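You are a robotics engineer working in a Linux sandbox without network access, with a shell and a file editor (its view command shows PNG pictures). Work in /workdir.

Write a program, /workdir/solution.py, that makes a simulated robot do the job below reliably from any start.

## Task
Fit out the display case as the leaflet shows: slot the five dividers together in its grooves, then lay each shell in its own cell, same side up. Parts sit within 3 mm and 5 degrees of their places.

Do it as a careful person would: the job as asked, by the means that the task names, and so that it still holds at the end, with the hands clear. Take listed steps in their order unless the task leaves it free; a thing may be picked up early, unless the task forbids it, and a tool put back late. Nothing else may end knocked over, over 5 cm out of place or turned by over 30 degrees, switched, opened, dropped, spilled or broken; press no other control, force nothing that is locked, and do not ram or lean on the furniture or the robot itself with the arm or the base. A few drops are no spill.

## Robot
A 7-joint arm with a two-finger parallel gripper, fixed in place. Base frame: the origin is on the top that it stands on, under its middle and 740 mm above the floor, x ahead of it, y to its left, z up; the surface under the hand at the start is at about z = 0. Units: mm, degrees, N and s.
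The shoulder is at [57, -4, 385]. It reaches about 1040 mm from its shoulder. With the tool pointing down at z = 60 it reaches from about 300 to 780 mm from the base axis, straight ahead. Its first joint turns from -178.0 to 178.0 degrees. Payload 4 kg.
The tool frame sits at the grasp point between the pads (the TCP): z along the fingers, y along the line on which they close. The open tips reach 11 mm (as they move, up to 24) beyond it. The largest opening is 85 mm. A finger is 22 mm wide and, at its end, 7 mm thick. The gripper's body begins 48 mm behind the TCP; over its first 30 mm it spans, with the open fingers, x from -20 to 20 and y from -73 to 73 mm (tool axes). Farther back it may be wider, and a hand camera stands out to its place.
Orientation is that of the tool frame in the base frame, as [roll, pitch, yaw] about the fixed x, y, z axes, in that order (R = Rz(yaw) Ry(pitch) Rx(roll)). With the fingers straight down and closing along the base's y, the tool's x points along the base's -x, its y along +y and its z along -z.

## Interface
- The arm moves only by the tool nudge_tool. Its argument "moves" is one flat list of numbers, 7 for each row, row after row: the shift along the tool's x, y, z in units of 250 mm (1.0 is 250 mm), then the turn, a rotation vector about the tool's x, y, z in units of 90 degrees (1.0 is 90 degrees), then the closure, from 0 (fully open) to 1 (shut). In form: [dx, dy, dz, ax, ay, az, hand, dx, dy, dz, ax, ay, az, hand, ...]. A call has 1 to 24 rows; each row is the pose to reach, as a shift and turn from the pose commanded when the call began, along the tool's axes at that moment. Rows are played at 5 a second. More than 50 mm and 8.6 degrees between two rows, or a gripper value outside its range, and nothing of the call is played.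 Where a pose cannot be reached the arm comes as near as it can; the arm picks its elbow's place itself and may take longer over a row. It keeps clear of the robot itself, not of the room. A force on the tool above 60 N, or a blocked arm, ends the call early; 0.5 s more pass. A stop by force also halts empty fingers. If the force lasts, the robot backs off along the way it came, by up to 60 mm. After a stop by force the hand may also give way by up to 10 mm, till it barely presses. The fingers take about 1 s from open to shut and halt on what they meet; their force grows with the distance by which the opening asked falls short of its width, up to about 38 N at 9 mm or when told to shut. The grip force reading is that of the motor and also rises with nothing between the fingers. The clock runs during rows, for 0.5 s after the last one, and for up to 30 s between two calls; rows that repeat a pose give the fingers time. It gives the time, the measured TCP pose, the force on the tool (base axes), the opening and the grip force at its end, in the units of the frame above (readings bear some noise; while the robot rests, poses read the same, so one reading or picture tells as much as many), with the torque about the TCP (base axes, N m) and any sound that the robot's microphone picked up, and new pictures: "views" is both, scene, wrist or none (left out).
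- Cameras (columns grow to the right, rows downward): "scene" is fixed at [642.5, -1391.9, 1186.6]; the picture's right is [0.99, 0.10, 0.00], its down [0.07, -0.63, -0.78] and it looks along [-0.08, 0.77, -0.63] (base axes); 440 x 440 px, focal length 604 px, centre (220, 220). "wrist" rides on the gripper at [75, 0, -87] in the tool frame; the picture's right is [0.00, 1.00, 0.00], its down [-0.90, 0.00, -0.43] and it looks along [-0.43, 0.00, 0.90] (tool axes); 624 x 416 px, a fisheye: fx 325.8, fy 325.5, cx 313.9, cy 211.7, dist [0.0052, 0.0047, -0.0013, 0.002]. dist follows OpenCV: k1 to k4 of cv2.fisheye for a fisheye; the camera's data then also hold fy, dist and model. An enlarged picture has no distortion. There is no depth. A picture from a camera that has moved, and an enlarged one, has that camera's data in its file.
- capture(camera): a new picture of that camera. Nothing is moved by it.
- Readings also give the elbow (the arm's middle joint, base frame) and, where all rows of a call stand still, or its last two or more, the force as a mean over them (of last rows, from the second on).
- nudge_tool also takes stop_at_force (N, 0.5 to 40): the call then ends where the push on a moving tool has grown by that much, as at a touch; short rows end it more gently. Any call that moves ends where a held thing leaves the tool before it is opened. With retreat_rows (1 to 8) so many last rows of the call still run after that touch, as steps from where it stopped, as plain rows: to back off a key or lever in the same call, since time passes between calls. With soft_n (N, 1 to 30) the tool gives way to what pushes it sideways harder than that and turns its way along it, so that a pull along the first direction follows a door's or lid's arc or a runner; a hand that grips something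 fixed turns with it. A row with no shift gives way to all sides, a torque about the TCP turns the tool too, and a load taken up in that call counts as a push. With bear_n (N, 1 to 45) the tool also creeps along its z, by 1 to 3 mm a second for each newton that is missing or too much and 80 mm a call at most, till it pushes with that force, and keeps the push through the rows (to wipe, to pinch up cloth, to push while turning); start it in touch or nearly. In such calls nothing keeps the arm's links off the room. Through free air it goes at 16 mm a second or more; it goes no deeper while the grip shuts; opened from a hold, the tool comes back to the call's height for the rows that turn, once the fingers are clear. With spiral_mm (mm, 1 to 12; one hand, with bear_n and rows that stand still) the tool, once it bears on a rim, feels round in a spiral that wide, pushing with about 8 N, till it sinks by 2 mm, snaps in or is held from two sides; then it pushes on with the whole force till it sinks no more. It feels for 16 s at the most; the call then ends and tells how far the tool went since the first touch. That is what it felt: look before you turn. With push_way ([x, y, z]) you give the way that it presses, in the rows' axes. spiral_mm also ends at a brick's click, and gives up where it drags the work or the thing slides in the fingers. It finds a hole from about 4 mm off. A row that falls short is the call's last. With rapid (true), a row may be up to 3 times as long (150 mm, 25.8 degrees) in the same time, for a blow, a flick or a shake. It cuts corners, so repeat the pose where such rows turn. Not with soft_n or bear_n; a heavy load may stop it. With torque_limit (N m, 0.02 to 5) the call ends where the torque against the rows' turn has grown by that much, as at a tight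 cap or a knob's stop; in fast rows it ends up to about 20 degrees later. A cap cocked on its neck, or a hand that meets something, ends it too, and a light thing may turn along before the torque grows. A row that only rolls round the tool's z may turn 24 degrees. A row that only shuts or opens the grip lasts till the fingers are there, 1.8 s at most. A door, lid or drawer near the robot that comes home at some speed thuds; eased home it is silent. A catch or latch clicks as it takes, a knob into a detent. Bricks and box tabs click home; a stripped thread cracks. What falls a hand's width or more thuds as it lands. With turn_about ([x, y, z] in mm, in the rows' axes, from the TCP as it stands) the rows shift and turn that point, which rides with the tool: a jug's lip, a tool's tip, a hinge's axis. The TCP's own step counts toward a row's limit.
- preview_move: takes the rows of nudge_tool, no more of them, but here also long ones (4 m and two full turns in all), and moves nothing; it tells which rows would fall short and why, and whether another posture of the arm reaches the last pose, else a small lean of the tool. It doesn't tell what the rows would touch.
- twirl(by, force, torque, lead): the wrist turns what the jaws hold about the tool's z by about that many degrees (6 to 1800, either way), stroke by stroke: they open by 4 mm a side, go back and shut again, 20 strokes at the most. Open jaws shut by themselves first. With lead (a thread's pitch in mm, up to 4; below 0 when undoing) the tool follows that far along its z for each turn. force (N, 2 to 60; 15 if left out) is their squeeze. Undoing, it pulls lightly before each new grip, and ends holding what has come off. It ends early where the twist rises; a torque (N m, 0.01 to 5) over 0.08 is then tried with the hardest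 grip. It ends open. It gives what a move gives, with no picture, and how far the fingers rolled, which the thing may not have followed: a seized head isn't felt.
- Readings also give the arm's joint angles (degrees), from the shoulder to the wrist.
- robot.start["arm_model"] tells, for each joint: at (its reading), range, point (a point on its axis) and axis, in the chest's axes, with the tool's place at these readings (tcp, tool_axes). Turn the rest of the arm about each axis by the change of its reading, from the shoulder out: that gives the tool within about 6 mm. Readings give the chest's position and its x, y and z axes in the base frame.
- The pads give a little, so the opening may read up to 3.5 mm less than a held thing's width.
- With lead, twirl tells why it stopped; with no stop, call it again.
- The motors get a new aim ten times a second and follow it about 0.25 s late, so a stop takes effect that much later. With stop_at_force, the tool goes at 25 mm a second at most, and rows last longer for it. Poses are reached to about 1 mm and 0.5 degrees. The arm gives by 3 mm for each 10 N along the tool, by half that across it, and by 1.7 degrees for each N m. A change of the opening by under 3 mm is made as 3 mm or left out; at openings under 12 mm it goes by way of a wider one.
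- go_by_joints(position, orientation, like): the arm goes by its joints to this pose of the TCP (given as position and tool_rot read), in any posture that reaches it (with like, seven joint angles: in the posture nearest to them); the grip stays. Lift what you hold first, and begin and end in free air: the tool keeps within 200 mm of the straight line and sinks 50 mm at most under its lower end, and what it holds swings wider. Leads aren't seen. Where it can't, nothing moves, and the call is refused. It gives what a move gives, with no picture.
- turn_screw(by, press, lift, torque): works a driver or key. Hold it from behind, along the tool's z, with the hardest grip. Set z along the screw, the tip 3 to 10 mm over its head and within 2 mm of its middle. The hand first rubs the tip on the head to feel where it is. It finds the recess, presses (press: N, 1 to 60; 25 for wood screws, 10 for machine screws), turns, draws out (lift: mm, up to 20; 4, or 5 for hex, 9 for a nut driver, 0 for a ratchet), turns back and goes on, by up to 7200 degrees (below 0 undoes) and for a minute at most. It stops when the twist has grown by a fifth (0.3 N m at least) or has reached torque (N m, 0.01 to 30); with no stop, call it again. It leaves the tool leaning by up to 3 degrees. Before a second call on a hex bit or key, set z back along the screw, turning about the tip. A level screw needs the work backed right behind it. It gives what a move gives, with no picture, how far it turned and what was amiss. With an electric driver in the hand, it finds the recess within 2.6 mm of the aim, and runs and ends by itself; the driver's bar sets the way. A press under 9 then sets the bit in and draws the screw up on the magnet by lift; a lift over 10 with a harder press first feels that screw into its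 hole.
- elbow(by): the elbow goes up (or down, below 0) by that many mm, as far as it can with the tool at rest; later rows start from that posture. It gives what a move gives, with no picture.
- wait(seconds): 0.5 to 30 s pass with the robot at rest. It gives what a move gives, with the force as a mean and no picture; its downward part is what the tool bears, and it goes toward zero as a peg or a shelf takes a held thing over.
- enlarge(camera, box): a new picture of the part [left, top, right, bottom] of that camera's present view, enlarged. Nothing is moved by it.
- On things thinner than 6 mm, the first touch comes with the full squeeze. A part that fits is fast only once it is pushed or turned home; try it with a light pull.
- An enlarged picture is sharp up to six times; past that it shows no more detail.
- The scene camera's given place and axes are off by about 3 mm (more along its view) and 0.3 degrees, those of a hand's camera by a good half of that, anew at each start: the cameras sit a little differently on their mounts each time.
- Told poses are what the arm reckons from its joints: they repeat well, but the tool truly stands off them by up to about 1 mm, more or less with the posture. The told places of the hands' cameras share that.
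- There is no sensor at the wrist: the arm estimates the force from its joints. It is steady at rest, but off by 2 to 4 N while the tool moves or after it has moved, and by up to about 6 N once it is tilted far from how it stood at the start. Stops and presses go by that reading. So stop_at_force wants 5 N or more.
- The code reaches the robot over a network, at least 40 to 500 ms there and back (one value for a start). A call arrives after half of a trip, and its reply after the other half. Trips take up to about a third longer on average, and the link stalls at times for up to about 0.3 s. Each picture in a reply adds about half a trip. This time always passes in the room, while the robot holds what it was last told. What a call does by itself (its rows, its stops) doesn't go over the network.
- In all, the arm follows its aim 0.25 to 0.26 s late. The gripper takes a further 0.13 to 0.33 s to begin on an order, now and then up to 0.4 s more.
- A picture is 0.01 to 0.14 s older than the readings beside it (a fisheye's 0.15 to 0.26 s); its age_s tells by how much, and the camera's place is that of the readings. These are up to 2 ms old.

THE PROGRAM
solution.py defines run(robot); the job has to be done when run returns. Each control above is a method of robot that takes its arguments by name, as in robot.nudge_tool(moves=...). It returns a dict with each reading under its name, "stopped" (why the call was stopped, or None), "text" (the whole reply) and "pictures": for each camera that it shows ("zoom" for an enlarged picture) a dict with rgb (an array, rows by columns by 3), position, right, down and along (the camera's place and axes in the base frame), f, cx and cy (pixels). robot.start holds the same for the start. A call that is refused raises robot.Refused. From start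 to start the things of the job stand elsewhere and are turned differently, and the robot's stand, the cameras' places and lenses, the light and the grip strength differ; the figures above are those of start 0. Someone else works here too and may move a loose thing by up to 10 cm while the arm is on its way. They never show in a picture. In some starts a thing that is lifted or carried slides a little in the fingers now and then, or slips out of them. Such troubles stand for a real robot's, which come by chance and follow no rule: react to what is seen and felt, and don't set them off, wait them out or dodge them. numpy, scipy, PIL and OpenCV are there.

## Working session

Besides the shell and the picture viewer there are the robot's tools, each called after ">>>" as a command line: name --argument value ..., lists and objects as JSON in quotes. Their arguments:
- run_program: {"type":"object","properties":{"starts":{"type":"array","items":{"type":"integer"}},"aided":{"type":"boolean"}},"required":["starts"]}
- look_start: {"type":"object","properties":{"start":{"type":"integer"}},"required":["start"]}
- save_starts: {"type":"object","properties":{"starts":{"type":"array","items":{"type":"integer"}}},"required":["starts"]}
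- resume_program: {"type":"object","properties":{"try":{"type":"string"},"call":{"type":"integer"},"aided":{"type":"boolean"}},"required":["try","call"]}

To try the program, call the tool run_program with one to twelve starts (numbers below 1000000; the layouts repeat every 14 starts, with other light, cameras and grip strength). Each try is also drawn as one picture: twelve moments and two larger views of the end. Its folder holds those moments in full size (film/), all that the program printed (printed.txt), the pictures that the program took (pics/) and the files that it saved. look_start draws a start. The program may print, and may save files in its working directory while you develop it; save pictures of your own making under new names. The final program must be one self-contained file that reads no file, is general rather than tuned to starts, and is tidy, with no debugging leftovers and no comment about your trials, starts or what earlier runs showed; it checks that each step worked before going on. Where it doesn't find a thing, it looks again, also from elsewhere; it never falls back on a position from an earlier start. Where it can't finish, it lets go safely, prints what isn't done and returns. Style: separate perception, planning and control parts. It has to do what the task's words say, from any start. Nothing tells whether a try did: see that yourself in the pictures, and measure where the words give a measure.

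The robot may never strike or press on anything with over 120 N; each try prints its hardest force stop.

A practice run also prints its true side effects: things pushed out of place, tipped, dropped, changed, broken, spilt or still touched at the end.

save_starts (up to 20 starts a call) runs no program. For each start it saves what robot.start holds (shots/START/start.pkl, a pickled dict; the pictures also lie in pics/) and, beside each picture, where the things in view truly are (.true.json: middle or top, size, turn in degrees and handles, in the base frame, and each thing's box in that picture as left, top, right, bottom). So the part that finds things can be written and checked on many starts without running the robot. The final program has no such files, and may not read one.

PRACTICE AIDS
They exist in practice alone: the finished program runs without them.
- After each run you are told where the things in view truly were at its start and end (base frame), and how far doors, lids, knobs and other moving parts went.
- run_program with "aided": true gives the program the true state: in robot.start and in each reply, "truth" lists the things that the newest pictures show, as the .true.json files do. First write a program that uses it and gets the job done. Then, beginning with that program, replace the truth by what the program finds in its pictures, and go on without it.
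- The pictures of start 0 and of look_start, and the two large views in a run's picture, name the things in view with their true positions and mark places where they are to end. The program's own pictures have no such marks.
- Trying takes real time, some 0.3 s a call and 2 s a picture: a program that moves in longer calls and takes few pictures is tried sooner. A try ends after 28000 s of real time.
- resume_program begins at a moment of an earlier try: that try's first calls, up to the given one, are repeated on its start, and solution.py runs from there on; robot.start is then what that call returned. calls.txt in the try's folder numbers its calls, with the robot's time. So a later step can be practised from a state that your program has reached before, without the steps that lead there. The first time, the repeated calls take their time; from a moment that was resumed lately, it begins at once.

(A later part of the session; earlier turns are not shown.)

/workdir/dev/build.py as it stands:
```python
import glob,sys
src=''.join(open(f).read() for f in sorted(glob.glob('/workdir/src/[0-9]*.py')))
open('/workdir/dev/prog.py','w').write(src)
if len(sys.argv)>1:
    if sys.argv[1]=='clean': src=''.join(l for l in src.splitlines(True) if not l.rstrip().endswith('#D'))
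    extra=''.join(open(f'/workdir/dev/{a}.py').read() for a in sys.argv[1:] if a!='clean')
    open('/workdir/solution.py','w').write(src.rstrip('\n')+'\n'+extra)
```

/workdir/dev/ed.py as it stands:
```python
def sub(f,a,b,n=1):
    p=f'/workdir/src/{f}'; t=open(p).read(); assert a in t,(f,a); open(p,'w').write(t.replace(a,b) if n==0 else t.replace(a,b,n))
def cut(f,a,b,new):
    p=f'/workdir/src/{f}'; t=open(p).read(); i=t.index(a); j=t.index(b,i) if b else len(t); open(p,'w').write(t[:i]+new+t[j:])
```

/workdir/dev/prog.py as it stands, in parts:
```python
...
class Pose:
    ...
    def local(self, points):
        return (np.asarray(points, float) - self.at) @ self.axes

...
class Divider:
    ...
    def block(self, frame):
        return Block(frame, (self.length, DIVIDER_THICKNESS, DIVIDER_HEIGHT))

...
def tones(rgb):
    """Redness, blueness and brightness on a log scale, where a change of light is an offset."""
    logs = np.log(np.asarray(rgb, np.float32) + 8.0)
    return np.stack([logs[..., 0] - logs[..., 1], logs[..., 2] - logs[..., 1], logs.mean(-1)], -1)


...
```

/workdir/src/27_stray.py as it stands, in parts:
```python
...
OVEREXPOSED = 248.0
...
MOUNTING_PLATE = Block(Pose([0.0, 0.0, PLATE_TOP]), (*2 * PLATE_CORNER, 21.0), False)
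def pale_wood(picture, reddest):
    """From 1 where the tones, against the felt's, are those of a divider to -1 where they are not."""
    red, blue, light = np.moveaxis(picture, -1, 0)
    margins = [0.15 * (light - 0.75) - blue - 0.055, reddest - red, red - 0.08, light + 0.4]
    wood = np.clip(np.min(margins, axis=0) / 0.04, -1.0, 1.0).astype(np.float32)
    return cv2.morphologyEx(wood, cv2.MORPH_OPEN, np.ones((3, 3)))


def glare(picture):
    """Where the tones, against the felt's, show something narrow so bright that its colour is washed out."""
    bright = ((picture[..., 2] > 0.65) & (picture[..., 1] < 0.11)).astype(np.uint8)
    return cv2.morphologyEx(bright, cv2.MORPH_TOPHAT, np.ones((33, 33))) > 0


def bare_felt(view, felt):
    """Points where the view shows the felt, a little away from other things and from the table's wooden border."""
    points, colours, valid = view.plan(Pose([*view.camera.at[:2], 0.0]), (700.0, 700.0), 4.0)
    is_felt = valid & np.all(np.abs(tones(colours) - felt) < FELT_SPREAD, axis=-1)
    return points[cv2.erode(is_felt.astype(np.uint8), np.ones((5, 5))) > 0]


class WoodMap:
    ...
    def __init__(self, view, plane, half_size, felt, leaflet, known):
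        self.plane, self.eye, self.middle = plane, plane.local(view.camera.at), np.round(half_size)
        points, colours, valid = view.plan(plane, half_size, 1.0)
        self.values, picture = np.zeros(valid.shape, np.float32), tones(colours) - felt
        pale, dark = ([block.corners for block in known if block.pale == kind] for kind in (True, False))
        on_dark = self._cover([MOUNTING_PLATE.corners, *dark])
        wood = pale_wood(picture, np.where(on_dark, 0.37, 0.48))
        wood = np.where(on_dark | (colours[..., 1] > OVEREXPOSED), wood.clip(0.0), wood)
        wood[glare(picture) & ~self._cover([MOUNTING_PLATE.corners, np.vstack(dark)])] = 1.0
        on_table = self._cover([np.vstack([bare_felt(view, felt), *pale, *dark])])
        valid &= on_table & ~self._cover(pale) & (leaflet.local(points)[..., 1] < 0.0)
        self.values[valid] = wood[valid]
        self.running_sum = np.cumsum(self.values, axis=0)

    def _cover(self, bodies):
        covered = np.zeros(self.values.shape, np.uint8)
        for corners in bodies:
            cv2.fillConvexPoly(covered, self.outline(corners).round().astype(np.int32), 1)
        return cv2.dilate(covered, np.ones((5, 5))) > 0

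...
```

View /workdir/pics/m.png

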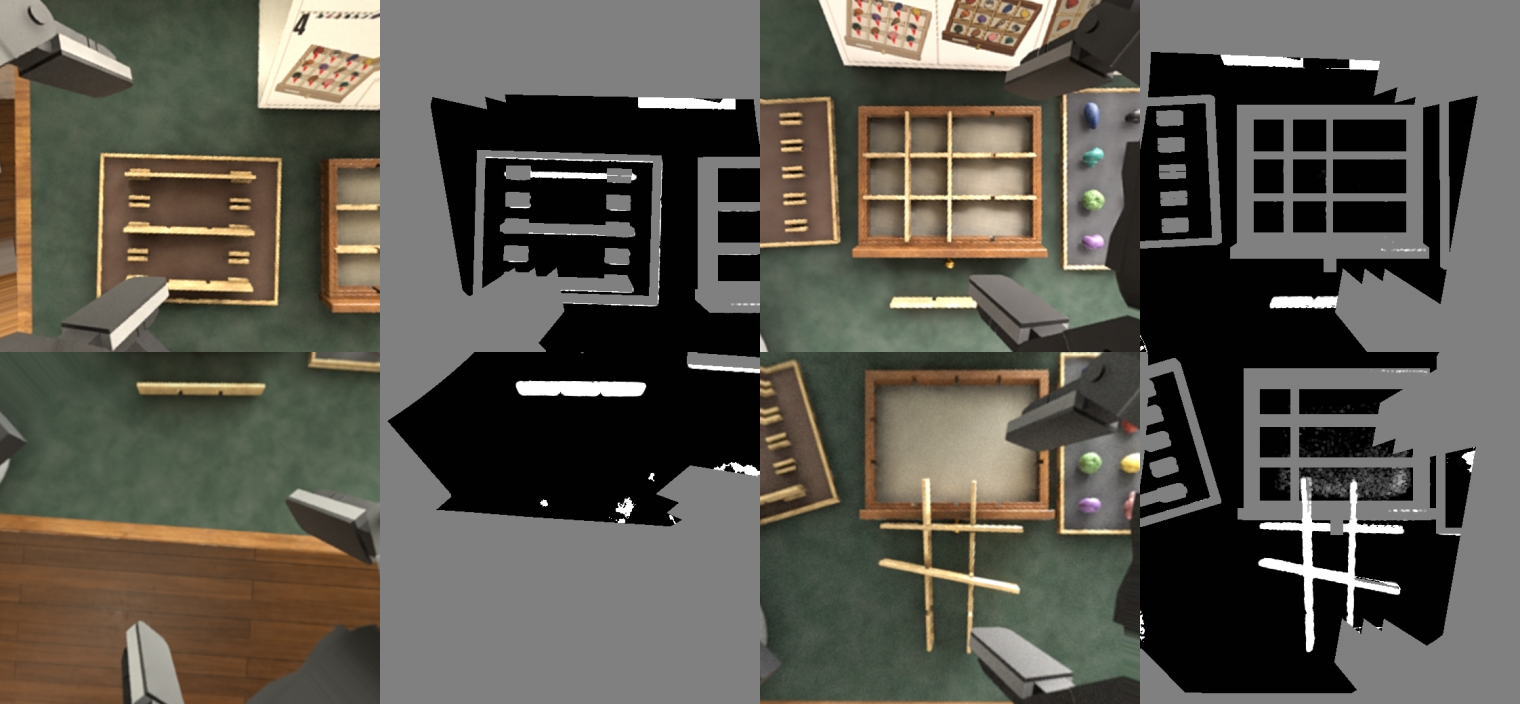

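```bash
cd /workdir/dev; python3 - <<'EOF'
from ed import *
cut('27_stray.py','def glare','def bare_felt','''def glare(picture, burnt):
    """Where the tones, against the felt's, show something narrow so bright that its colour is washed out."""
    red, blue, light = np.moveaxis(picture, -1, 0)
    bright = (light > 0.65) & (blue < 0.11) & ((red > 0.06) | burnt)
    return cv2.morphologyEx(bright.astype(np.uint8), cv2.MORPH_TOPHAT, np.ones((33, 33))) > 0


''')
cut('27_stray.py','        self.values, picture = np.zeros','        self.running_sum','''        self.values = np.zeros(valid.shape, np.float32)
        picture, burnt = tones(colours) - felt, colours[..., 1] > OVEREXPOSED
        pale, dark = ([block.corners for block in known if block.pale == kind] for kind in (True, False))
        on_dark = self._cover([MOUNTING_PLATE.corners, *dark])
        wood = pale_wood(picture, np.where(on_dark, 0.37, 0.48))
        wood = np.where(on_dark | burnt, wood.clip(0.0), wood)
        wood[glare(picture, burnt) & ~self._cover([MOUNTING_PLATE.corners, np.vstack(dark)])] = 1.0
        on_table = self._cover([np.vstack([bare_felt(view, felt), *pale, *dark])])
        valid &= on_table & ~self._cover(pale) & (leaflet.local(points)[..., 1] < -22.0)
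        self.values[valid] = wood[valid]
''')
EOF
python3 build.py; timeout 560 python3 t_bar.py | grep -v "^24\|^27" | cut -c1-150
```

```text
31,414,0 (([243.,148.,15.]),-29) -> (242.0,148.0,-29) | [239.9 150.3 20.1] -28.2 [0.01 0.1 0.99] -> ([239.7,150.3,20.1],-28.3,[0.0,0.12,0.99])
34,509,0 (([325.,155.,15.]),-50) -> (324.0,156.0,-50) | [324.1 154.7 17.1] -49.2 [ 0. -0.99 -0.1 ] -> ([324.0,154.9,17.0],-49.3,[0.01,-0.99,-0.1])
35,521,0 (([303.,240.,15.]),-46) -> (302.0,240.0,-46) | [299.8 242.7 20.6] -46.9 [0.02 0.08 1. ] -> ([299.5,243.0,20.5],-46.9,[0.02,0.08,1.0])
36,533,0 (([188.,-347.,15.]),-6) -> (355.0,-201.0,-42) | [ 152.1 -359.2 22.2] -11.0 [-0.31 0.95 0.02] -> ([354.3,-203.2,13.2],-42.1,[0.01,-0.19,0.98])
36,533,1 (([150.,-307.,15.]),-45) -> None | [ 178.3 -335.4 2.8] -44.9 [-0. 0.99 0.14] -> None
36,533,2 (([190.,-354.,15.]),-46) -> None | [ 199.2 -357.1 4.8] -44.2 [-0.04 -0.99 -0.13] -> None
36,533,3 (([150.,-307.,15.]),-45) -> None | [ 133. -290.9 2.4] -44.8 [-0.02 -1. -0.09] -> None
36,535,0 (([193.,-331.,15.]),-3) -> (346.0,-177.0,-45) | None -> ([346.4,-176.6,10.2],-45.1,[-0.01,-0.11,0.99])
36,535,1 None -> None | None -> None
36,535,2 (([353.,-168.,15.]),-34) -> (352.0,-167.0,-34) | None -> None
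36,535,3 (([346.,-177.,15.]),-45) -> (346.0,-177.0,-45) | [ 346.7 -177. 11.4] -45.4 [-0.02 0.1 0.99] -> ([346.5,-176.5,12.1],-45.1,[0.01,0.09,1.0])
36,537,0 (([217.,141.,15.]),-48) -> (217.0,140.0,-48) | None -> ([217.9,141.5,22.5],-48.1,[0.01,0.05,1.0])
36,537,1 (([198.,105.,15.]),-48) -> (198.0,105.0,-48) | [197.3 105.8 17. ] -47.7 [0.01 0.09 1. ] -> ([197.2,105.7,16.5],-48.0,[0.0,0.09,1.0])
36,538,0 (([104.,319.,15.]),-2) -> (104.0,319.0,-2) | [103.7 319.1 15.8] -0.6 [0.03 1. 0.08] -> ([103.6,319.3,15.9],-0.6,[0.03,1.0,0.06])
36,538,1 (([48.,261.,15.]),3) -> (55.0,261.0,3) | [ 50.4 262.1 21.7] 2.4 [-0. 0.07 1. ] -> ([51.1,262.1,21.4],2.4,[0.01,0.08,1.0])
36,538,2 (([36.,214.,15.]),3) -> (35.0,214.0,3) | [ 31.7 221.9 19.2] 2.4 [0.01 0.06 1. ] -> ([32.1,221.9,18.8],2.4,[0.0,0.07,1.0])
36,539,0 (([371.,-106.,15.]),39) -> (392.0,111.0,0) | None -> ([392.3,112.1,8.3],-0.0,[0.0,-0.07,1.0])
36,539,1 None -> None | None -> None
36,539,2 None -> None | None -> None
36,539,3 (([372.,-106.,15.]),39) -> (392.0,111.0,0) | None -> ([391.3,109.7,11.0],-1.8,[0.04,-0.08,1.0])
```

```bash
cd /workdir/dev; cp -r ../src src_036b; python3 build.py harness; wc -l ../src/*.py ../solution.py
```

```text
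   134 ../src/10_head.py
    91 ../src/11_blocks.py
   103 ../src/12_shells.py
    86 ../src/20_view.py
    97 ../src/22_coarse.py
   169 ../src/24_edges.py
    42 ../src/26_divider.py
   123 ../src/27_stray.py
    85 ../src/28_shell.py
   228 ../src/40_plan.py
   192 ../src/50_arm.py
   165 ../src/60_bench.py
   370 ../src/70_dividers.py
   225 ../src/80_shells.py
    32 ../src/90_run.py
  2170 ../solution.py
  4312 total
```

```bash
cd /workdir; cat src/10_head.py src/11_blocks.py; cat src/90_run.py
```

```text
"""Fits out the shell display case: two long dividers, three short ones, then twelve shells.

Units are mm, degrees and N. A hand's "heading" is the compass direction of its -x axis (the
hand camera rides on the opposite side); "lean" tips the wrist toward the heading.
"""
import copy
from contextlib import suppress
from dataclasses import dataclass
from functools import cached_property
from itertools import islice, product

import cv2
import numpy as np
from scipy.ndimage import gaussian_filter1d
from scipy.optimize import differential_evolution
from scipy.spatial import cKDTree
from scipy.spatial.transform import Rotation

# ---------------------------------------------------------------------------------------------
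# The parts and the leaflet's plan
# ---------------------------------------------------------------------------------------------

FLOOR = 8.0  # inside the case, the rack and the tray

# Case frame: origin in the middle of the inside, u along the long walls, v away from the knob.
CASE_INSIDE = (119.9, 89.3)
CASE_OUTSIDE = (131.4, 100.9)
CASE_RIM = 25.7
FRONT_PANEL = (135.5, -112.4, 39.2)  # half its length, v of its face, its top
CELL_PITCH = 61.0

DIVIDER_THICKNESS = 5.0
DIVIDER_HEIGHT = 22.0
LONG, SHORT = 247.0, 186.0
DIVIDER_TOP = FLOOR + DIVIDER_HEIGHT

# The rack and the tray are shallow boards with a rim; the rack holds each divider in two clips.
RACK_SIZE = (270.5, 219.5)
RACK_SLOTS = ((-80.0, SHORT), (-40.0, LONG), (0.0, SHORT), (40.0, LONG), (80.0, SHORT))
CLIP_SIZE, CLIP_PLACE = (30.0, 5.0, 8.0), (75.0, 5.4)
TRAY_SIZE = (207.0, 268.0)
RIM_WIDTH, RIM_TOP = 4.0, 12.0
LEAFLET_LEAN = 28.0

# The hand, in tool axes.
CAMERA_OFFSET = np.array([75.0, 0.0, -87.0])
CAMERA_PITCH = 25.5
FULL_OPENING = 85.2
PAD_WIDTH = 22.0
# A finger's pad, its backing and its knuckle: distance from the tip, half width and thickness.
FINGER_PARTS = ((-1.0, PAD_WIDTH / 2, 7.5), (6.5, 7.0, 13.3), (38.0, 14.0, 30.0))

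PLATE_CORNER, PLATE_TOP = np.array([120.0, 220.0]), 97.0  # the robot's mounting plate, which may overhang the rack


# ---------------------------------------------------------------------------------------------
# Geometry
# ---------------------------------------------------------------------------------------------

UP = np.array([0.0, 0.0, 1.0])


def wrap(angle, period=360.0):
    return (angle + period / 2) % period - period / 2


def turn(axis, angle):
    return Rotation.from_euler(axis, angle, degrees=True).as_matrix()


def direction(angle):
    return np.array([np.cos(np.radians(angle)), np.sin(np.radians(angle)), 0.0])


def bearing(vector):
    return float(np.degrees(np.arctan2(vector[1], vector[0])))


def segment(start, end):
    """Points from `start` to `end`, about a millimetre apart."""
    return np.linspace(start, end, int(np.linalg.norm(np.subtract(end, start))) + 2)


def tip_depth(opening):
    """How far the fingertips reach beyond the TCP at this opening."""
    return np.sqrt(57.13 ** 2 - (opening / 2 - 4.93) ** 2) - 32.04


class Pose:
    """A rigid frame: `at` is its origin and the columns of `axes` are its axes."""

    def __init__(self, at, axes=np.eye(3)):
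        self.at = np.array(at, float)
        self.axes = np.array(axes, float)

    @staticmethod
    def flat(x, y, yaw, z=0.0):
        return Pose([x, y, z], turn("z", yaw))

    @staticmethod
    def hand(at, heading, lean=0.0):
        return Pose(at, turn("z", heading) @ turn("y", lean) @ np.diag([-1.0, 1.0, -1.0]))

    @property
    def yaw(self):
        return bearing(self.axes[:, 0])

    @property
    def heading(self):
        return bearing(self.axes[:, 1]) - 90.0

    def __mul__(self, other):
        return Pose(self.world(other.at), self.axes @ other.axes)

    def inverse(self):
        return Pose(-self.at @ self.axes, self.axes.T)

    def world(self, points):
        return np.asarray(points, float) @ self.axes.T + self.at

    def local(self, points):
        return (np.asarray(points, float) - self.at) @ self.axes

    def shifted(self, shift):
        return Pose(self.at + shift, self.axes)

    def raised(self, height):
        return self.shifted(height * UP)

    def swung(self, angle, pivot):
        """This frame turned about the vertical through `pivot`."""
        spin = turn("z", angle)
        return Pose(spin @ (self.at - pivot) + pivot, spin @ self.axes)

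# ---------------------------------------------------------------------------------------------
# The dividers, and the things on the table as blocks
# ---------------------------------------------------------------------------------------------

@dataclass(frozen=True)
class Block:
    """A box whose frame lies in the middle of its top, with x along it. `pale` blocks are of the dividers' wood."""
    frame: Pose
    size: tuple
    pale: bool = True

    @property
    def corners(self):
        return self.frame.world(np.array(list(product((-0.5, 0.5), (-0.5, 0.5), (-1.0, 0.0)))) * self.size)

    @property
    def top(self):
        """Points along both edges and the middle of the top."""
        lines = [segment(*np.array([[-0.5, y, 0.0], [0.5, y, 0.0]]) * self.size) for y in (-0.5, 0.0, 0.5)]
        return self.frame.world(np.vstack(lines))


@dataclass(frozen=True)
class Divider:
    """A divider's slot in the rack and its seat in the case. Its own frame is that of its block."""
    name: str
    length: float
    slot: Pose
    seat: Pose

    def block(self, frame):
        return Block(frame, (self.length, DIVIDER_THICKNESS, DIVIDER_HEIGHT))

    @property
    def notches(self):
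        """Middles of the notches: a long divider has them in its upper half, a short one in its lower."""
        steps, depth = ((-1.0, 0.0, 1.0), 0.25) if self.length == LONG else ((-0.5, 0.5), 0.75)
        return np.array([[step * CELL_PITCH, 0.0, -depth * DIVIDER_HEIGHT] for step in steps])

    @property
    def hover(self):
        """Height above the seat at which it just clears the walls, and the long dividers if it is short."""
        return (CASE_RIM if self.length == LONG else DIVIDER_TOP) - FLOOR + 3.0


MIDDLE = Pose([0.0, 0.0, -DIVIDER_HEIGHT / 2])
END_FOR_END = Pose.flat(0.0, 0.0, 180.0)


def rolled(frame, angle):
    """A divider's frame after it has rolled about its centre line."""
    return frame * MIDDLE * Pose(np.zeros(3), turn("x", angle)) * MIDDLE.inverse()


def is_upright(frame):
    return abs(frame.axes[2, 1]) < np.sqrt(0.5)


def standing(u, v, yaw=0.0):
    return Pose.flat(u, v, yaw, DIVIDER_TOP)


DIVIDERS = (
    Divider("back long divider", LONG, standing(0.0, 40.0), standing(0.0, CELL_PITCH / 2)),
    Divider("front long divider", LONG, standing(0.0, -40.0), standing(0.0, -CELL_PITCH / 2)),
    Divider("left short divider", SHORT, standing(0.0, 80.0), standing(-CELL_PITCH, 0.0, 90.0)),
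    Divider("middle short divider", SHORT, standing(0.0, 0.0), standing(0.0, 0.0, 90.0)),
    Divider("right short divider", SHORT, standing(0.0, -80.0), standing(CELL_PITCH, 0.0, 90.0)))


def walls(frame, outside, width, top, pale):
    """Four blocks that bound a rectangle with the half sizes `outside`."""
    sides = ((0.0, *outside), (180.0, *outside), (90.0, *outside[::-1]), (-90.0, *outside[::-1]))
    return [Block(frame * Pose.flat(0.0, 0.0, yaw) * Pose([0.0, out - width / 2, top]), (2 * half, width, top), pale)
            for yaw, half, out in sides]


def fixed_blocks(case, rack, tray):
    """The case with its panel and knob, the rack's clips and the two rims."""
    half, face, top = FRONT_PANEL
    back = -CASE_OUTSIDE[1]
    blocks = walls(case, CASE_OUTSIDE, CASE_OUTSIDE[0] - CASE_INSIDE[0], CASE_RIM, False)
    blocks += [Block(case * Pose([0.0, (face + back) / 2, top]), (2 * half, back - face, top), False),
               Block(case * Pose.flat(0.0, face - 11.0, 90.0, 28.0), (22.0, 14.0, 14.0))]
    blocks += [Block(rack * Pose([i * CLIP_PLACE[0], slot + j * CLIP_PLACE[1], FLOOR + CLIP_SIZE[2]]), CLIP_SIZE)
               for (slot, _), i, j in product(RACK_SLOTS, (-1, 1), (-1, 1))]
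    for frame, size in ((rack, RACK_SIZE), (tray, TRAY_SIZE)):
        blocks += walls(frame, np.divide(size, 2), RIM_WIDTH, RIM_TOP, True)
    return blocks




# ---------------------------------------------------------------------------------------------
# The job
# ---------------------------------------------------------------------------------------------

def fit_out(bench, undone):
    """Does the job, striking each finished part from the list `undone`."""
    bench.survey()
    for divider in DIVIDERS:
        if not DividerFitter(bench, divider).fit():
            return
        undone.remove(divider.name)
    if not press_crossings(bench):
        undone.append("pressing the dividers flush")
    astray = ShellLayer(bench).lay_all()
    for shell in set(SHELLS) - set(astray):
        undone.remove(shell.name)


def run(robot):
    bench = Bench(Arm(robot))
    undone = [part.name for part in DIVIDERS + SHELLS]
    try:
        fit_out(bench, undone)
    except (Failure, robot.Refused) as failure:
        print(f"giving up: {failure}")
    finally:
        with suppress(robot.Refused):
            bench.set_down_load()
            bench.arm.rise_to(PARKING_HEIGHT)
    print("not done: " + ", ".join(undone) if undone else "done")
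```

>>> run_program --starts '[533,539,551,552,553,554,555,556]'

```text
start 533: the program ran to its end; ended at 788 s after 608 calls; force stops 0; side effects: none; picture: runs/037_start533/film.png
truly, at the start (base frame, mm): display case middle [465.0, -75.0, 20.0], turned -41.0 degrees; long divider middle [213.0, 135.0, 19.0], turned -23.0 degrees; long divider middle [244.0, 208.0, 19.0], turned -23.0 degrees; short divider middle [198.0, 98.0, 19.0], turned -23.0 degrees; short divider middle [229.0, 171.0, 19.0], turned -23.0 degrees; short divider middle [260.0, 245.0, 19.0], turned -23.0 degrees; scallop shell middle [697.0, -236.0, 16.0], turned 29.0 degrees; cockle shell middle [655.0, -369.0, 19.0], turned 44.0 degrees; mussel shell middle [696.0, -147.0, 16.0], turned 53.0 degrees; clam shell middle [654.0, -280.0, 16.0], turned 68.0 degrees; whelk shell middle [786.0, -238.0, 18.0], turned 27.0 degrees; snail shell middle [564.0, -279.0, 19.0], turned 20.0 degrees; turret shell middle [699.0, -325.0, 16.0], turned 55.0 degrees; periwinkle shell middle [741.0, -193.0, 18.0], turned 40.0 degrees; urchin shell middle [608.0, -235.0, 18.0], turned 31.0 degrees; tiger cowrie shell middle [743.0, -282.0, 18.0], turned 66.0 degrees
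truly, at the end (base frame, mm): display case middle [465.0, -75.0, 20.0], turned -41.0 degrees; long divider middle [456.0, -86.0, 19.0], turned -41.0 degrees; long divider middle [495.0, -40.0, 19.0], turned -41.0 degrees; short divider middle [521.0, -103.0, 19.0], turned 49.0 degrees; short divider middle [476.0, -63.0, 19.0], turned 49.0 degrees; short divider middle [430.0, -22.0, 19.0], turned 49.0 degrees; scallop shell middle [446.0, 42.0, 16.0], turned 19.0 degrees; cockle shell middle [492.0, 2.0, 19.0], turned 19.0 degrees; mussel shell middle [538.0, -38.0, 16.0], turned 20.0 degrees; clam shell middle [584.0, -76.0, 16.0], turned 18.0 degrees; whelk shell middle [407.0, -3.0, 18.0], turned 17.0 degrees; snail shell middle [453.0, -44.0, 19.0], turned 19.0 degrees; turret shell middle [499.0, -83.0, 16.0], turned 19.0 degrees; periwinkle shell middle [545.0, -123.0, 18.0], turned 20.0 degrees; urchin shell middle [368.0, -49.0, 18.0], turned 19.0 degrees; tiger cowrie shell middle [413.0, -90.0, 18.0], turned 18.0 degrees
[607 784s] SHELL teal turban [0.8 0.7] -0.0
[608 788s] done

start 539: the program ran to its end; ended at 834 s after 628 calls; force stops 0; side effects: none; picture: runs/037_start539/film.png
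truly, at the start (base frame, mm): display case middle [386.0, 284.0, 20.0], turned 0.0 degrees; long divider middle [80.0, 263.0, 19.0], turned 3.0 degrees; long divider middle [76.0, 343.0, 19.0], turned 3.0 degrees; short divider middle [82.0, 223.0, 19.0], turned 3.0 degrees; short divider middle [78.0, 303.0, 19.0], turned 3.0 degrees; short divider middle [74.0, 383.0, 19.0], turned 3.0 degrees; scallop shell middle [660.0, 325.0, 16.0], turned 74.0 degrees; cockle shell middle [724.0, 202.0, 19.0], turned 89.0 degrees; mussel shell middle [596.0, 388.0, 16.0], turned 98.0 degrees; clam shell middle [660.0, 264.0, 16.0], turned 113.0 degrees; whelk shell middle [724.0, 387.0, 18.0], turned 72.0 degrees; snail shell middle [596.0, 202.0, 19.0], turned 65.0 degrees; turret shell middle [724.0, 264.0, 16.0], turned 100.0 degrees; periwinkle shell middle [660.0, 388.0, 18.0], turned 85.0 degrees; urchin shell middle [596.0, 264.0, 18.0], turned 76.0 degrees; tiger cowrie shell middle [724.0, 326.0, 18.0], turned 111.0 degrees
truly, at the end (base frame, mm): display case middle [386.0, 284.0, 20.0], turned 0.0 degrees; long divider middle [386.0, 269.0, 19.0], turned 0.0 degrees; long divider middle [387.0, 330.0, 19.0], turned 0.0 degrees; short divider middle [447.0, 299.0, 19.0], turned 90.0 degrees; short divider middle [386.0, 300.0, 19.0], turned 90.0 degrees; short divider middle [325.0, 300.0, 19.0], turned 90.0 degrees; scallop shell middle [295.0, 360.0, 16.0], turned 59.0 degrees; cockle shell middle [357.0, 360.0, 19.0], turned 60.0 degrees; mussel shell middle [417.0, 360.0, 16.0], turned 60.0 degrees; clam shell middle [478.0, 360.0, 16.0], turned 58.0 degrees; whelk shell middle [295.0, 299.0, 18.0], turned 60.0 degrees; snail shell middle [357.0,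 299.0, 19.0], turned 59.0 degrees; turret shell middle [416.0, 299.0, 16.0], turned 60.0 degrees; periwinkle shell middle [477.0, 299.0, 18.0], turned 60.0 degrees; urchin shell middle [295.0, 239.0, 18.0], turned 60.0 degrees; tiger cowrie shell middle [357.0, 239.0, 18.0], turned 59.0 degrees
[627 831s] SHELL teal turban [-0.1  1. ] 0.0
[628 834s] done

start 551: the program ran to its end; ended at 996 s after 613 calls; force stops 0; side effects: none; picture: runs/037_start551/film.png
truly, at the start (base frame, mm): display case middle [455.0, -71.0, 20.0], turned -48.0 degrees; long divider middle [218.0, 140.0, 19.0], turned -48.0 degrees; long divider middle [278.0, 193.0, 19.0], turned -48.0 degrees; short divider middle [189.0, 113.0, 19.0], turned -48.0 degrees; short divider middle [248.0, 166.0, 19.0], turned -48.0 degrees; short divider middle [308.0, 220.0, 19.0], turned -48.0 degrees; scallop shell middle [697.0, -236.0, 16.0], turned 29.0 degrees; cockle shell middle [655.0, -369.0, 19.0], turned 44.0 degrees; mussel shell middle [696.0, -147.0, 16.0], turned 53.0 degrees; clam shell middle [654.0, -280.0, 16.0], turned 68.0 degrees; whelk shell middle [786.0, -238.0, 18.0], turned 27.0 degrees; snail shell middle [564.0, -279.0, 19.0], turned 20.0 degrees; turret shell middle [699.0, -325.0, 16.0], turned 55.0 degrees; periwinkle shell middle [741.0, -193.0, 18.0], turned 40.0 degrees; urchin shell middle [608.0, -235.0, 18.0], turned 31.0 degrees; tiger cowrie shell middle [743.0, -282.0, 18.0], turned 66.0 degrees
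truly, at the end (base frame, mm): display case middle [455.0, -71.0, 20.0], turned -48.0 degrees; long divider middle [453.0, -83.0, 46.0], turned -148.0 degrees; long divider middle [486.0, -134.0, 40.0], turned -141.0 degrees; short divider middle [329.0, -184.0, 11.0], turned -48.0 degrees; short divider middle [479.0, -121.0, 52.0], turned -56.0 degrees; short divider middle [521.0, -76.0, 40.0], turned -54.0 degrees; scallop shell middle [697.0, -236.0, 16.0], turned 29.0 degrees; cockle shell middle [655.0, -369.0, 19.0], turned 44.0 degrees; mussel shell middle [696.0, -147.0, 16.0], turned 53.0 degrees; clam shell middle [654.0, -280.0, 16.0], turned 68.0 degrees; whelk shell middle [786.0, -238.0, 18.0], turned 27.0 degrees; snail shell middle [564.0, -279.0, 19.0], turned 20.0 degrees; turret shell middle [699.0, -325.0, 16.0], turned 55.0 degrees; periwinkle shell middle [741.0, -193.0, 18.0], turned 40.0 degrees; urchin shell middle [608.0, -235.0, 18.0], turned 31.0 degrees; tiger cowrie shell middle [743.0, -282.0, 18.0], turned 66.0 degrees
[610 989s]    rested [-0.5  0.4 -2. ] [-0.7 -2.  -0.1]
[613 996s] not done: right short divider, red scallop, white cockle, blue mussel, yellow clam, orange whelk, violet snail, cream turret, black periwinkle, green urchin, tiger cowrie, pink conch, teal turban

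start 552: the program ran to its end; ended at 888 s after 690 calls; force stops 0; side effects: none; picture: runs/037_start552/film.png
truly, at the start (base frame, mm): display case middle [376.0, 269.0, 20.0], turned 7.0 degrees; long divider middle [30.0, 261.0, 19.0], turned 2.0 degrees; long divider middle [27.0, 341.0, 19.0], turned 2.0 degrees; short divider middle [32.0, 221.0, 19.0], turned 2.0 degrees; short divider middle [28.0, 301.0, 19.0], turned 2.0 degrees; short divider middle [25.0, 381.0, 19.0], turned 2.0 degrees; scallop shell middle [660.0, 326.0, 16.0], turned 74.0 degrees; cockle shell middle [724.0, 202.0, 19.0], turned 89.0 degrees; mussel shell middle [596.0, 388.0, 16.0], turned 98.0 degrees; clam shell middle [660.0, 264.0, 16.0], turned 113.0 degrees; whelk shell middle [724.0, 388.0, 18.0], turned 72.0 degrees; snail shell middle [596.0, 202.0, 19.0], turned 65.0 degrees; turret shell middle [724.0, 264.0, 16.0], turned 100.0 degrees; periwinkle shell middle [660.0, 388.0, 18.0], turned 85.0 degrees; urchin shell middle [596.0, 264.0, 18.0], turned 76.0 degrees; tiger cowrie shell middle [724.0, 326.0, 18.0], turned 111.0 degrees
truly, at the end (base frame, mm): display case middle [376.0, 269.0, 20.0], turned 7.0 degrees; long divider middle [378.0, 255.0, 19.0], turned 7.0 degrees; long divider middle [370.0, 315.0, 19.0], turned 7.0 degrees; short divider middle [434.0, 293.0, 19.0], turned 97.0 degrees; short divider middle [374.0, 285.0, 19.0], turned 97.0 degrees; short divider middle [313.0, 277.0, 19.0], turned 97.0 degrees; scallop shell middle [276.0, 332.0, 16.0], turned 67.0 degrees; cockle shell middle [336.0, 341.0, 19.0], turned 67.0 degrees; mussel shell middle [397.0, 350.0, 16.0], turned 68.0 degrees; clam shell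 middle [457.0, 357.0, 16.0], turned 66.0 degrees; whelk shell middle [284.0, 273.0, 18.0], turned 65.0 degrees; snail shell middle [344.0, 280.0, 19.0], turned 66.0 degrees; turret shell middle [404.0, 288.0, 16.0], turned 67.0 degrees; periwinkle shell middle [466.0, 297.0, 18.0], turned 68.0 degrees; urchin shell middle [292.0, 212.0, 18.0], turned 68.0 degrees; tiger cowrie shell middle [352.0, 220.0, 18.0], turned 67.0 degrees
[689 884s] SHELL teal turban [0.4 0.5] -0.1
[690 888s] done

start 553: the program ran to its end; ended at 851 s after 688 calls; force stops 0; side effects: none; picture: runs/037_start553/film.png
truly, at the start (base frame, mm): display case middle [386.0, 284.0, 20.0], turned 0.0 degrees; long divider middle [80.0, 263.0, 19.0], turned 3.0 degrees; long divider middle [76.0, 343.0, 19.0], turned 3.0 degrees; short divider middle [82.0, 223.0, 19.0], turned 3.0 degrees; short divider middle [78.0, 303.0, 19.0], turned 3.0 degrees; short divider middle [74.0, 383.0, 19.0], turned 3.0 degrees; scallop shell middle [660.0, 325.0, 16.0], turned 74.0 degrees; cockle shell middle [724.0, 202.0, 19.0], turned 89.0 degrees; mussel shell middle [596.0, 388.0, 16.0], turned 98.0 degrees; clam shell middle [660.0, 264.0, 16.0], turned 113.0 degrees; whelk shell middle [724.0, 387.0, 18.0], turned 72.0 degrees; snail shell middle [596.0, 202.0, 19.0], turned 65.0 degrees; turret shell middle [724.0, 264.0, 16.0], turned 100.0 degrees; periwinkle shell middle [660.0, 388.0, 18.0], turned 85.0 degrees; urchin shell middle [596.0, 264.0, 18.0], turned 76.0 degrees; tiger cowrie shell middle [724.0, 326.0, 18.0], turned 111.0 degrees
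truly, at the end (base frame, mm): display case middle [386.0, 284.0, 20.0], turned 0.0 degrees; long divider middle [386.0, 269.0, 19.0], turned 0.0 degrees; long divider middle [386.0, 330.0, 19.0], turned 0.0 degrees; short divider middle [447.0, 299.0, 19.0], turned 90.0 degrees; short divider middle [386.0, 300.0, 19.0], turned 90.0 degrees; short divider middle [325.0, 300.0, 19.0], turned 90.0 degrees; scallop shell middle [295.0, 360.0, 16.0], turned 58.0 degrees; cockle shell middle [357.0, 360.0, 19.0], turned 60.0 degrees; mussel shell middle [417.0, 360.0, 16.0], turned 60.0 degrees; clam shell middle [479.0, 360.0, 16.0], turned 60.0 degrees; whelk shell middle [295.0, 299.0, 18.0], turned 59.0 degrees; snail shell middle [355.0, 299.0, 19.0], turned 60.0 degrees; turret shell middle [417.0, 299.0, 16.0], turned 59.0 degrees; periwinkle shell middle [479.0, 299.0, 18.0], turned 60.0 degrees; urchin shell middle [295.0, 239.0, 18.0], turned 62.0 degrees; tiger cowrie shell middle [357.0, 238.0, 18.0], turned 59.0 degrees
[687 848s] SHELL teal turban [-0.5 -0.1] -0.1
[688 851s] done

start 554: the program ran to its end; ended at 1118 s after 692 calls; force stops 0; side effects: none; picture: runs/037_start554/film.png
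truly, at the start (base frame, mm): display case middle [480.0, -86.0, 20.0], turned -45.0 degrees; long divider middle [219.0, 115.0, 19.0], turned -28.0 degrees; long divider middle [257.0, 186.0, 19.0], turned -28.0 degrees; short divider middle [200.0, 80.0, 19.0], turned -28.0 degrees; short divider middle [238.0, 151.0, 19.0], turned -28.0 degrees; short divider middle [276.0, 221.0, 19.0], turned -28.0 degrees; scallop shell middle [697.0, -236.0, 16.0], turned 29.0 degrees; cockle shell middle [655.0, -369.0, 19.0], turned 44.0 degrees; mussel shell middle [696.0, -147.0, 16.0], turned 53.0 degrees; clam shell middle [654.0, -280.0, 16.0], turned 68.0 degrees; whelk shell middle [786.0, -238.0, 18.0], turned 27.0 degrees; snail shell middle [564.0, -279.0, 19.0], turned 20.0 degrees; turret shell middle [699.0, -325.0, 16.0], turned 55.0 degrees; periwinkle shell middle [741.0, -193.0, 18.0], turned 40.0 degrees; urchin shell middle [608.0, -235.0, 18.0], turned 31.0 degrees; tiger cowrie shell middle [743.0, -282.0, 18.0], turned 66.0 degrees
truly, at the end (base frame, mm): display case middle [480.0, -86.0, 20.0], turned -45.0 degrees; long divider middle [469.0, -97.0, 19.0], turned -45.0 degrees; long divider middle [512.0, -53.0, 19.0], turned -45.0 degrees; short divider middle [534.0, -118.0, 19.0], turned 45.0 degrees; short divider middle [491.0, -75.0, 19.0], turned 45.0 degrees; short divider middle [447.0, -32.0, 19.0], turned 45.0 degrees; scallop shell middle [469.0, 32.0, 16.0], turned 15.0 degrees; cockle shell middle [511.0, -11.0, 19.0], turned 15.0 degrees; mussel shell middle [556.0, -54.0, 16.0], turned 14.0 degrees; clam shell middle [598.0, -98.0, 16.0], turned 14.0 degrees; whelk shell middle [426.0, -11.0, 18.0], turned 14.0 degrees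; snail shell middle [469.0, -55.0, 19.0], turned 15.0 degrees; turret shell middle [512.0, -98.0, 16.0], turned 15.0 degrees; periwinkle shell middle [555.0, -140.0, 18.0], turned 15.0 degrees; urchin shell middle [384.0, -55.0, 18.0], turned 16.0 degrees; tiger cowrie shell middle [426.0, -98.0, 18.0], turned 13.0 degrees
[691 1113s] SHELL teal turban [0.9 0.5] -0.2
[692 1118s] done

start 555: the program ran to its end; ended at 927 s after 615 calls; force stops 0; side effects: none; picture: runs/037_start555/film.png
truly, at the start (base frame, mm): display case middle [466.0, -72.0, 20.0], turned -47.0 degrees; long divider middle [199.0, 164.0, 19.0], turned -44.0 degrees; long divider middle [254.0, 222.0, 19.0], turned -44.0 degrees; short divider middle [171.0, 135.0, 19.0], turned -44.0 degrees; short divider middle [226.0, 193.0, 19.0], turned -44.0 degrees; short divider middle [281.0, 251.0, 19.0], turned -44.0 degrees; scallop shell middle [697.0, -236.0, 16.0], turned 29.0 degrees; cockle shell middle [655.0, -369.0, 19.0], turned 44.0 degrees; mussel shell middle [696.0, -147.0, 16.0], turned 53.0 degrees; clam shell middle [654.0, -280.0, 16.0], turned 68.0 degrees; whelk shell middle [786.0, -238.0, 18.0], turned 27.0 degrees; snail shell middle [564.0, -279.0, 19.0], turned 20.0 degrees; turret shell middle [699.0, -325.0, 16.0], turned 55.0 degrees; periwinkle shell middle [741.0, -193.0, 18.0], turned 40.0 degrees; urchin shell middle [608.0, -235.0, 18.0], turned 31.0 degrees; tiger cowrie shell middle [743.0, -282.0, 18.0], turned 66.0 degrees
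truly, at the end (base frame, mm): display case middle [466.0, -71.0, 20.0], turned -47.0 degrees; long divider middle [455.0, -82.0, 19.0], turned -47.0 degrees; long divider middle [500.0, -40.0, 19.0], turned -47.0 degrees; short divider middle [519.0, -106.0, 19.0], turned 43.0 degrees; short divider middle [478.0, -61.0, 19.0], turned 43.0 degrees; short divider middle [436.0, -16.0, 19.0], turned 43.0 degrees; scallop shell middle [459.0, 47.0, 16.0], turned 12.0 degrees; cockle shell middle [501.0, 4.0, 19.0], turned 13.0 degrees; mussel shell middle [544.0, -41.0, 16.0], turned 12.0 degrees; clam shell middle [584.0, -87.0, 16.0], turned 12.0 degrees; whelk shell middle [416.0, 6.0, 18.0], turned 11.0 degrees; snail shell middle [457.0, -39.0, 19.0], turned 11.0 degrees; turret shell middle [498.0, -83.0, 16.0], turned 13.0 degrees; periwinkle shell middle [540.0, -128.0, 18.0], turned 13.0 degrees; urchin shell middle [371.0, -35.0, 18.0], turned 13.0 degrees; tiger cowrie shell middle [412.0, -80.0, 18.0], turned 12.0 degrees
[614 923s] SHELL teal turban [0.1 0. ] 0.5
[615 927s] done

start 556: the program ran to its end; ended at 1086 s after 800 calls; force stops 0; side effects: none; picture: runs/037_start556/film.png
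truly, at the start (base frame, mm): display case middle [478.0, -77.0, 20.0], turned -41.0 degrees; long divider middle [217.0, 135.0, 19.0], turned -47.0 degrees; long divider middle [276.0, 190.0, 19.0], turned -47.0 degrees; short divider middle [188.0, 108.0, 19.0], turned -47.0 degrees; short divider middle [246.0, 163.0, 19.0], turned -47.0 degrees; short divider middle [305.0, 217.0, 19.0], turned -47.0 degrees; scallop shell middle [697.0, -236.0, 16.0], turned 29.0 degrees; cockle shell middle [655.0, -369.0, 19.0], turned 44.0 degrees; mussel shell middle [696.0, -147.0, 16.0], turned 53.0 degrees; clam shell middle [654.0, -280.0, 16.0], turned 68.0 degrees; whelk shell middle [786.0, -238.0, 18.0], turned 27.0 degrees; snail shell middle [564.0, -279.0, 19.0], turned 20.0 degrees; turret shell middle [699.0, -325.0, 16.0], turned 55.0 degrees; periwinkle shell middle [741.0, -193.0, 18.0], turned 40.0 degrees; urchin shell middle [608.0, -235.0, 18.0], turned 31.0 degrees; tiger cowrie shell middle [743.0, -282.0, 18.0], turned 66.0 degrees
truly, at the end (base frame, mm): display case middle [478.0, -77.0, 20.0], turned -41.0 degrees; long divider middle [468.0, -88.0, 19.0], turned -41.0 degrees; long divider middle [508.0, -42.0, 19.0], turned -41.0 degrees; short divider middle [534.0, -105.0, 19.0], turned 49.0 degrees; short divider middle [488.0, -65.0, 19.0], turned 49.0 degrees; short divider middle [442.0, -25.0, 19.0], turned -131.0 degrees; scallop shell middle [459.0, 39.0, 16.0], turned 19.0 degrees; cockle shell middle [505.0, -1.0, 19.0], turned 19.0 degrees; mussel shell middle [552.0, -40.0, 16.0], turned 20.0 degrees; clam shell middle [597.0, -80.0, 16.0], turned 18.0 degrees; whelk shell middle [419.0, -5.0, 18.0], turned 18.0 degrees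; snail shell middle [466.0, -46.0, 19.0], turned 18.0 degrees; turret shell middle [512.0, -86.0, 16.0], turned 19.0 degrees; periwinkle shell middle [558.0, -125.0, 18.0], turned 18.0 degrees; urchin shell middle [379.0, -50.0, 18.0], turned 20.0 degrees; tiger cowrie shell middle [425.0, -92.0, 18.0], turned 20.0 degrees
[799 1082s] SHELL teal turban [-0.   0.8] 0.1
[800 1086s] done
```

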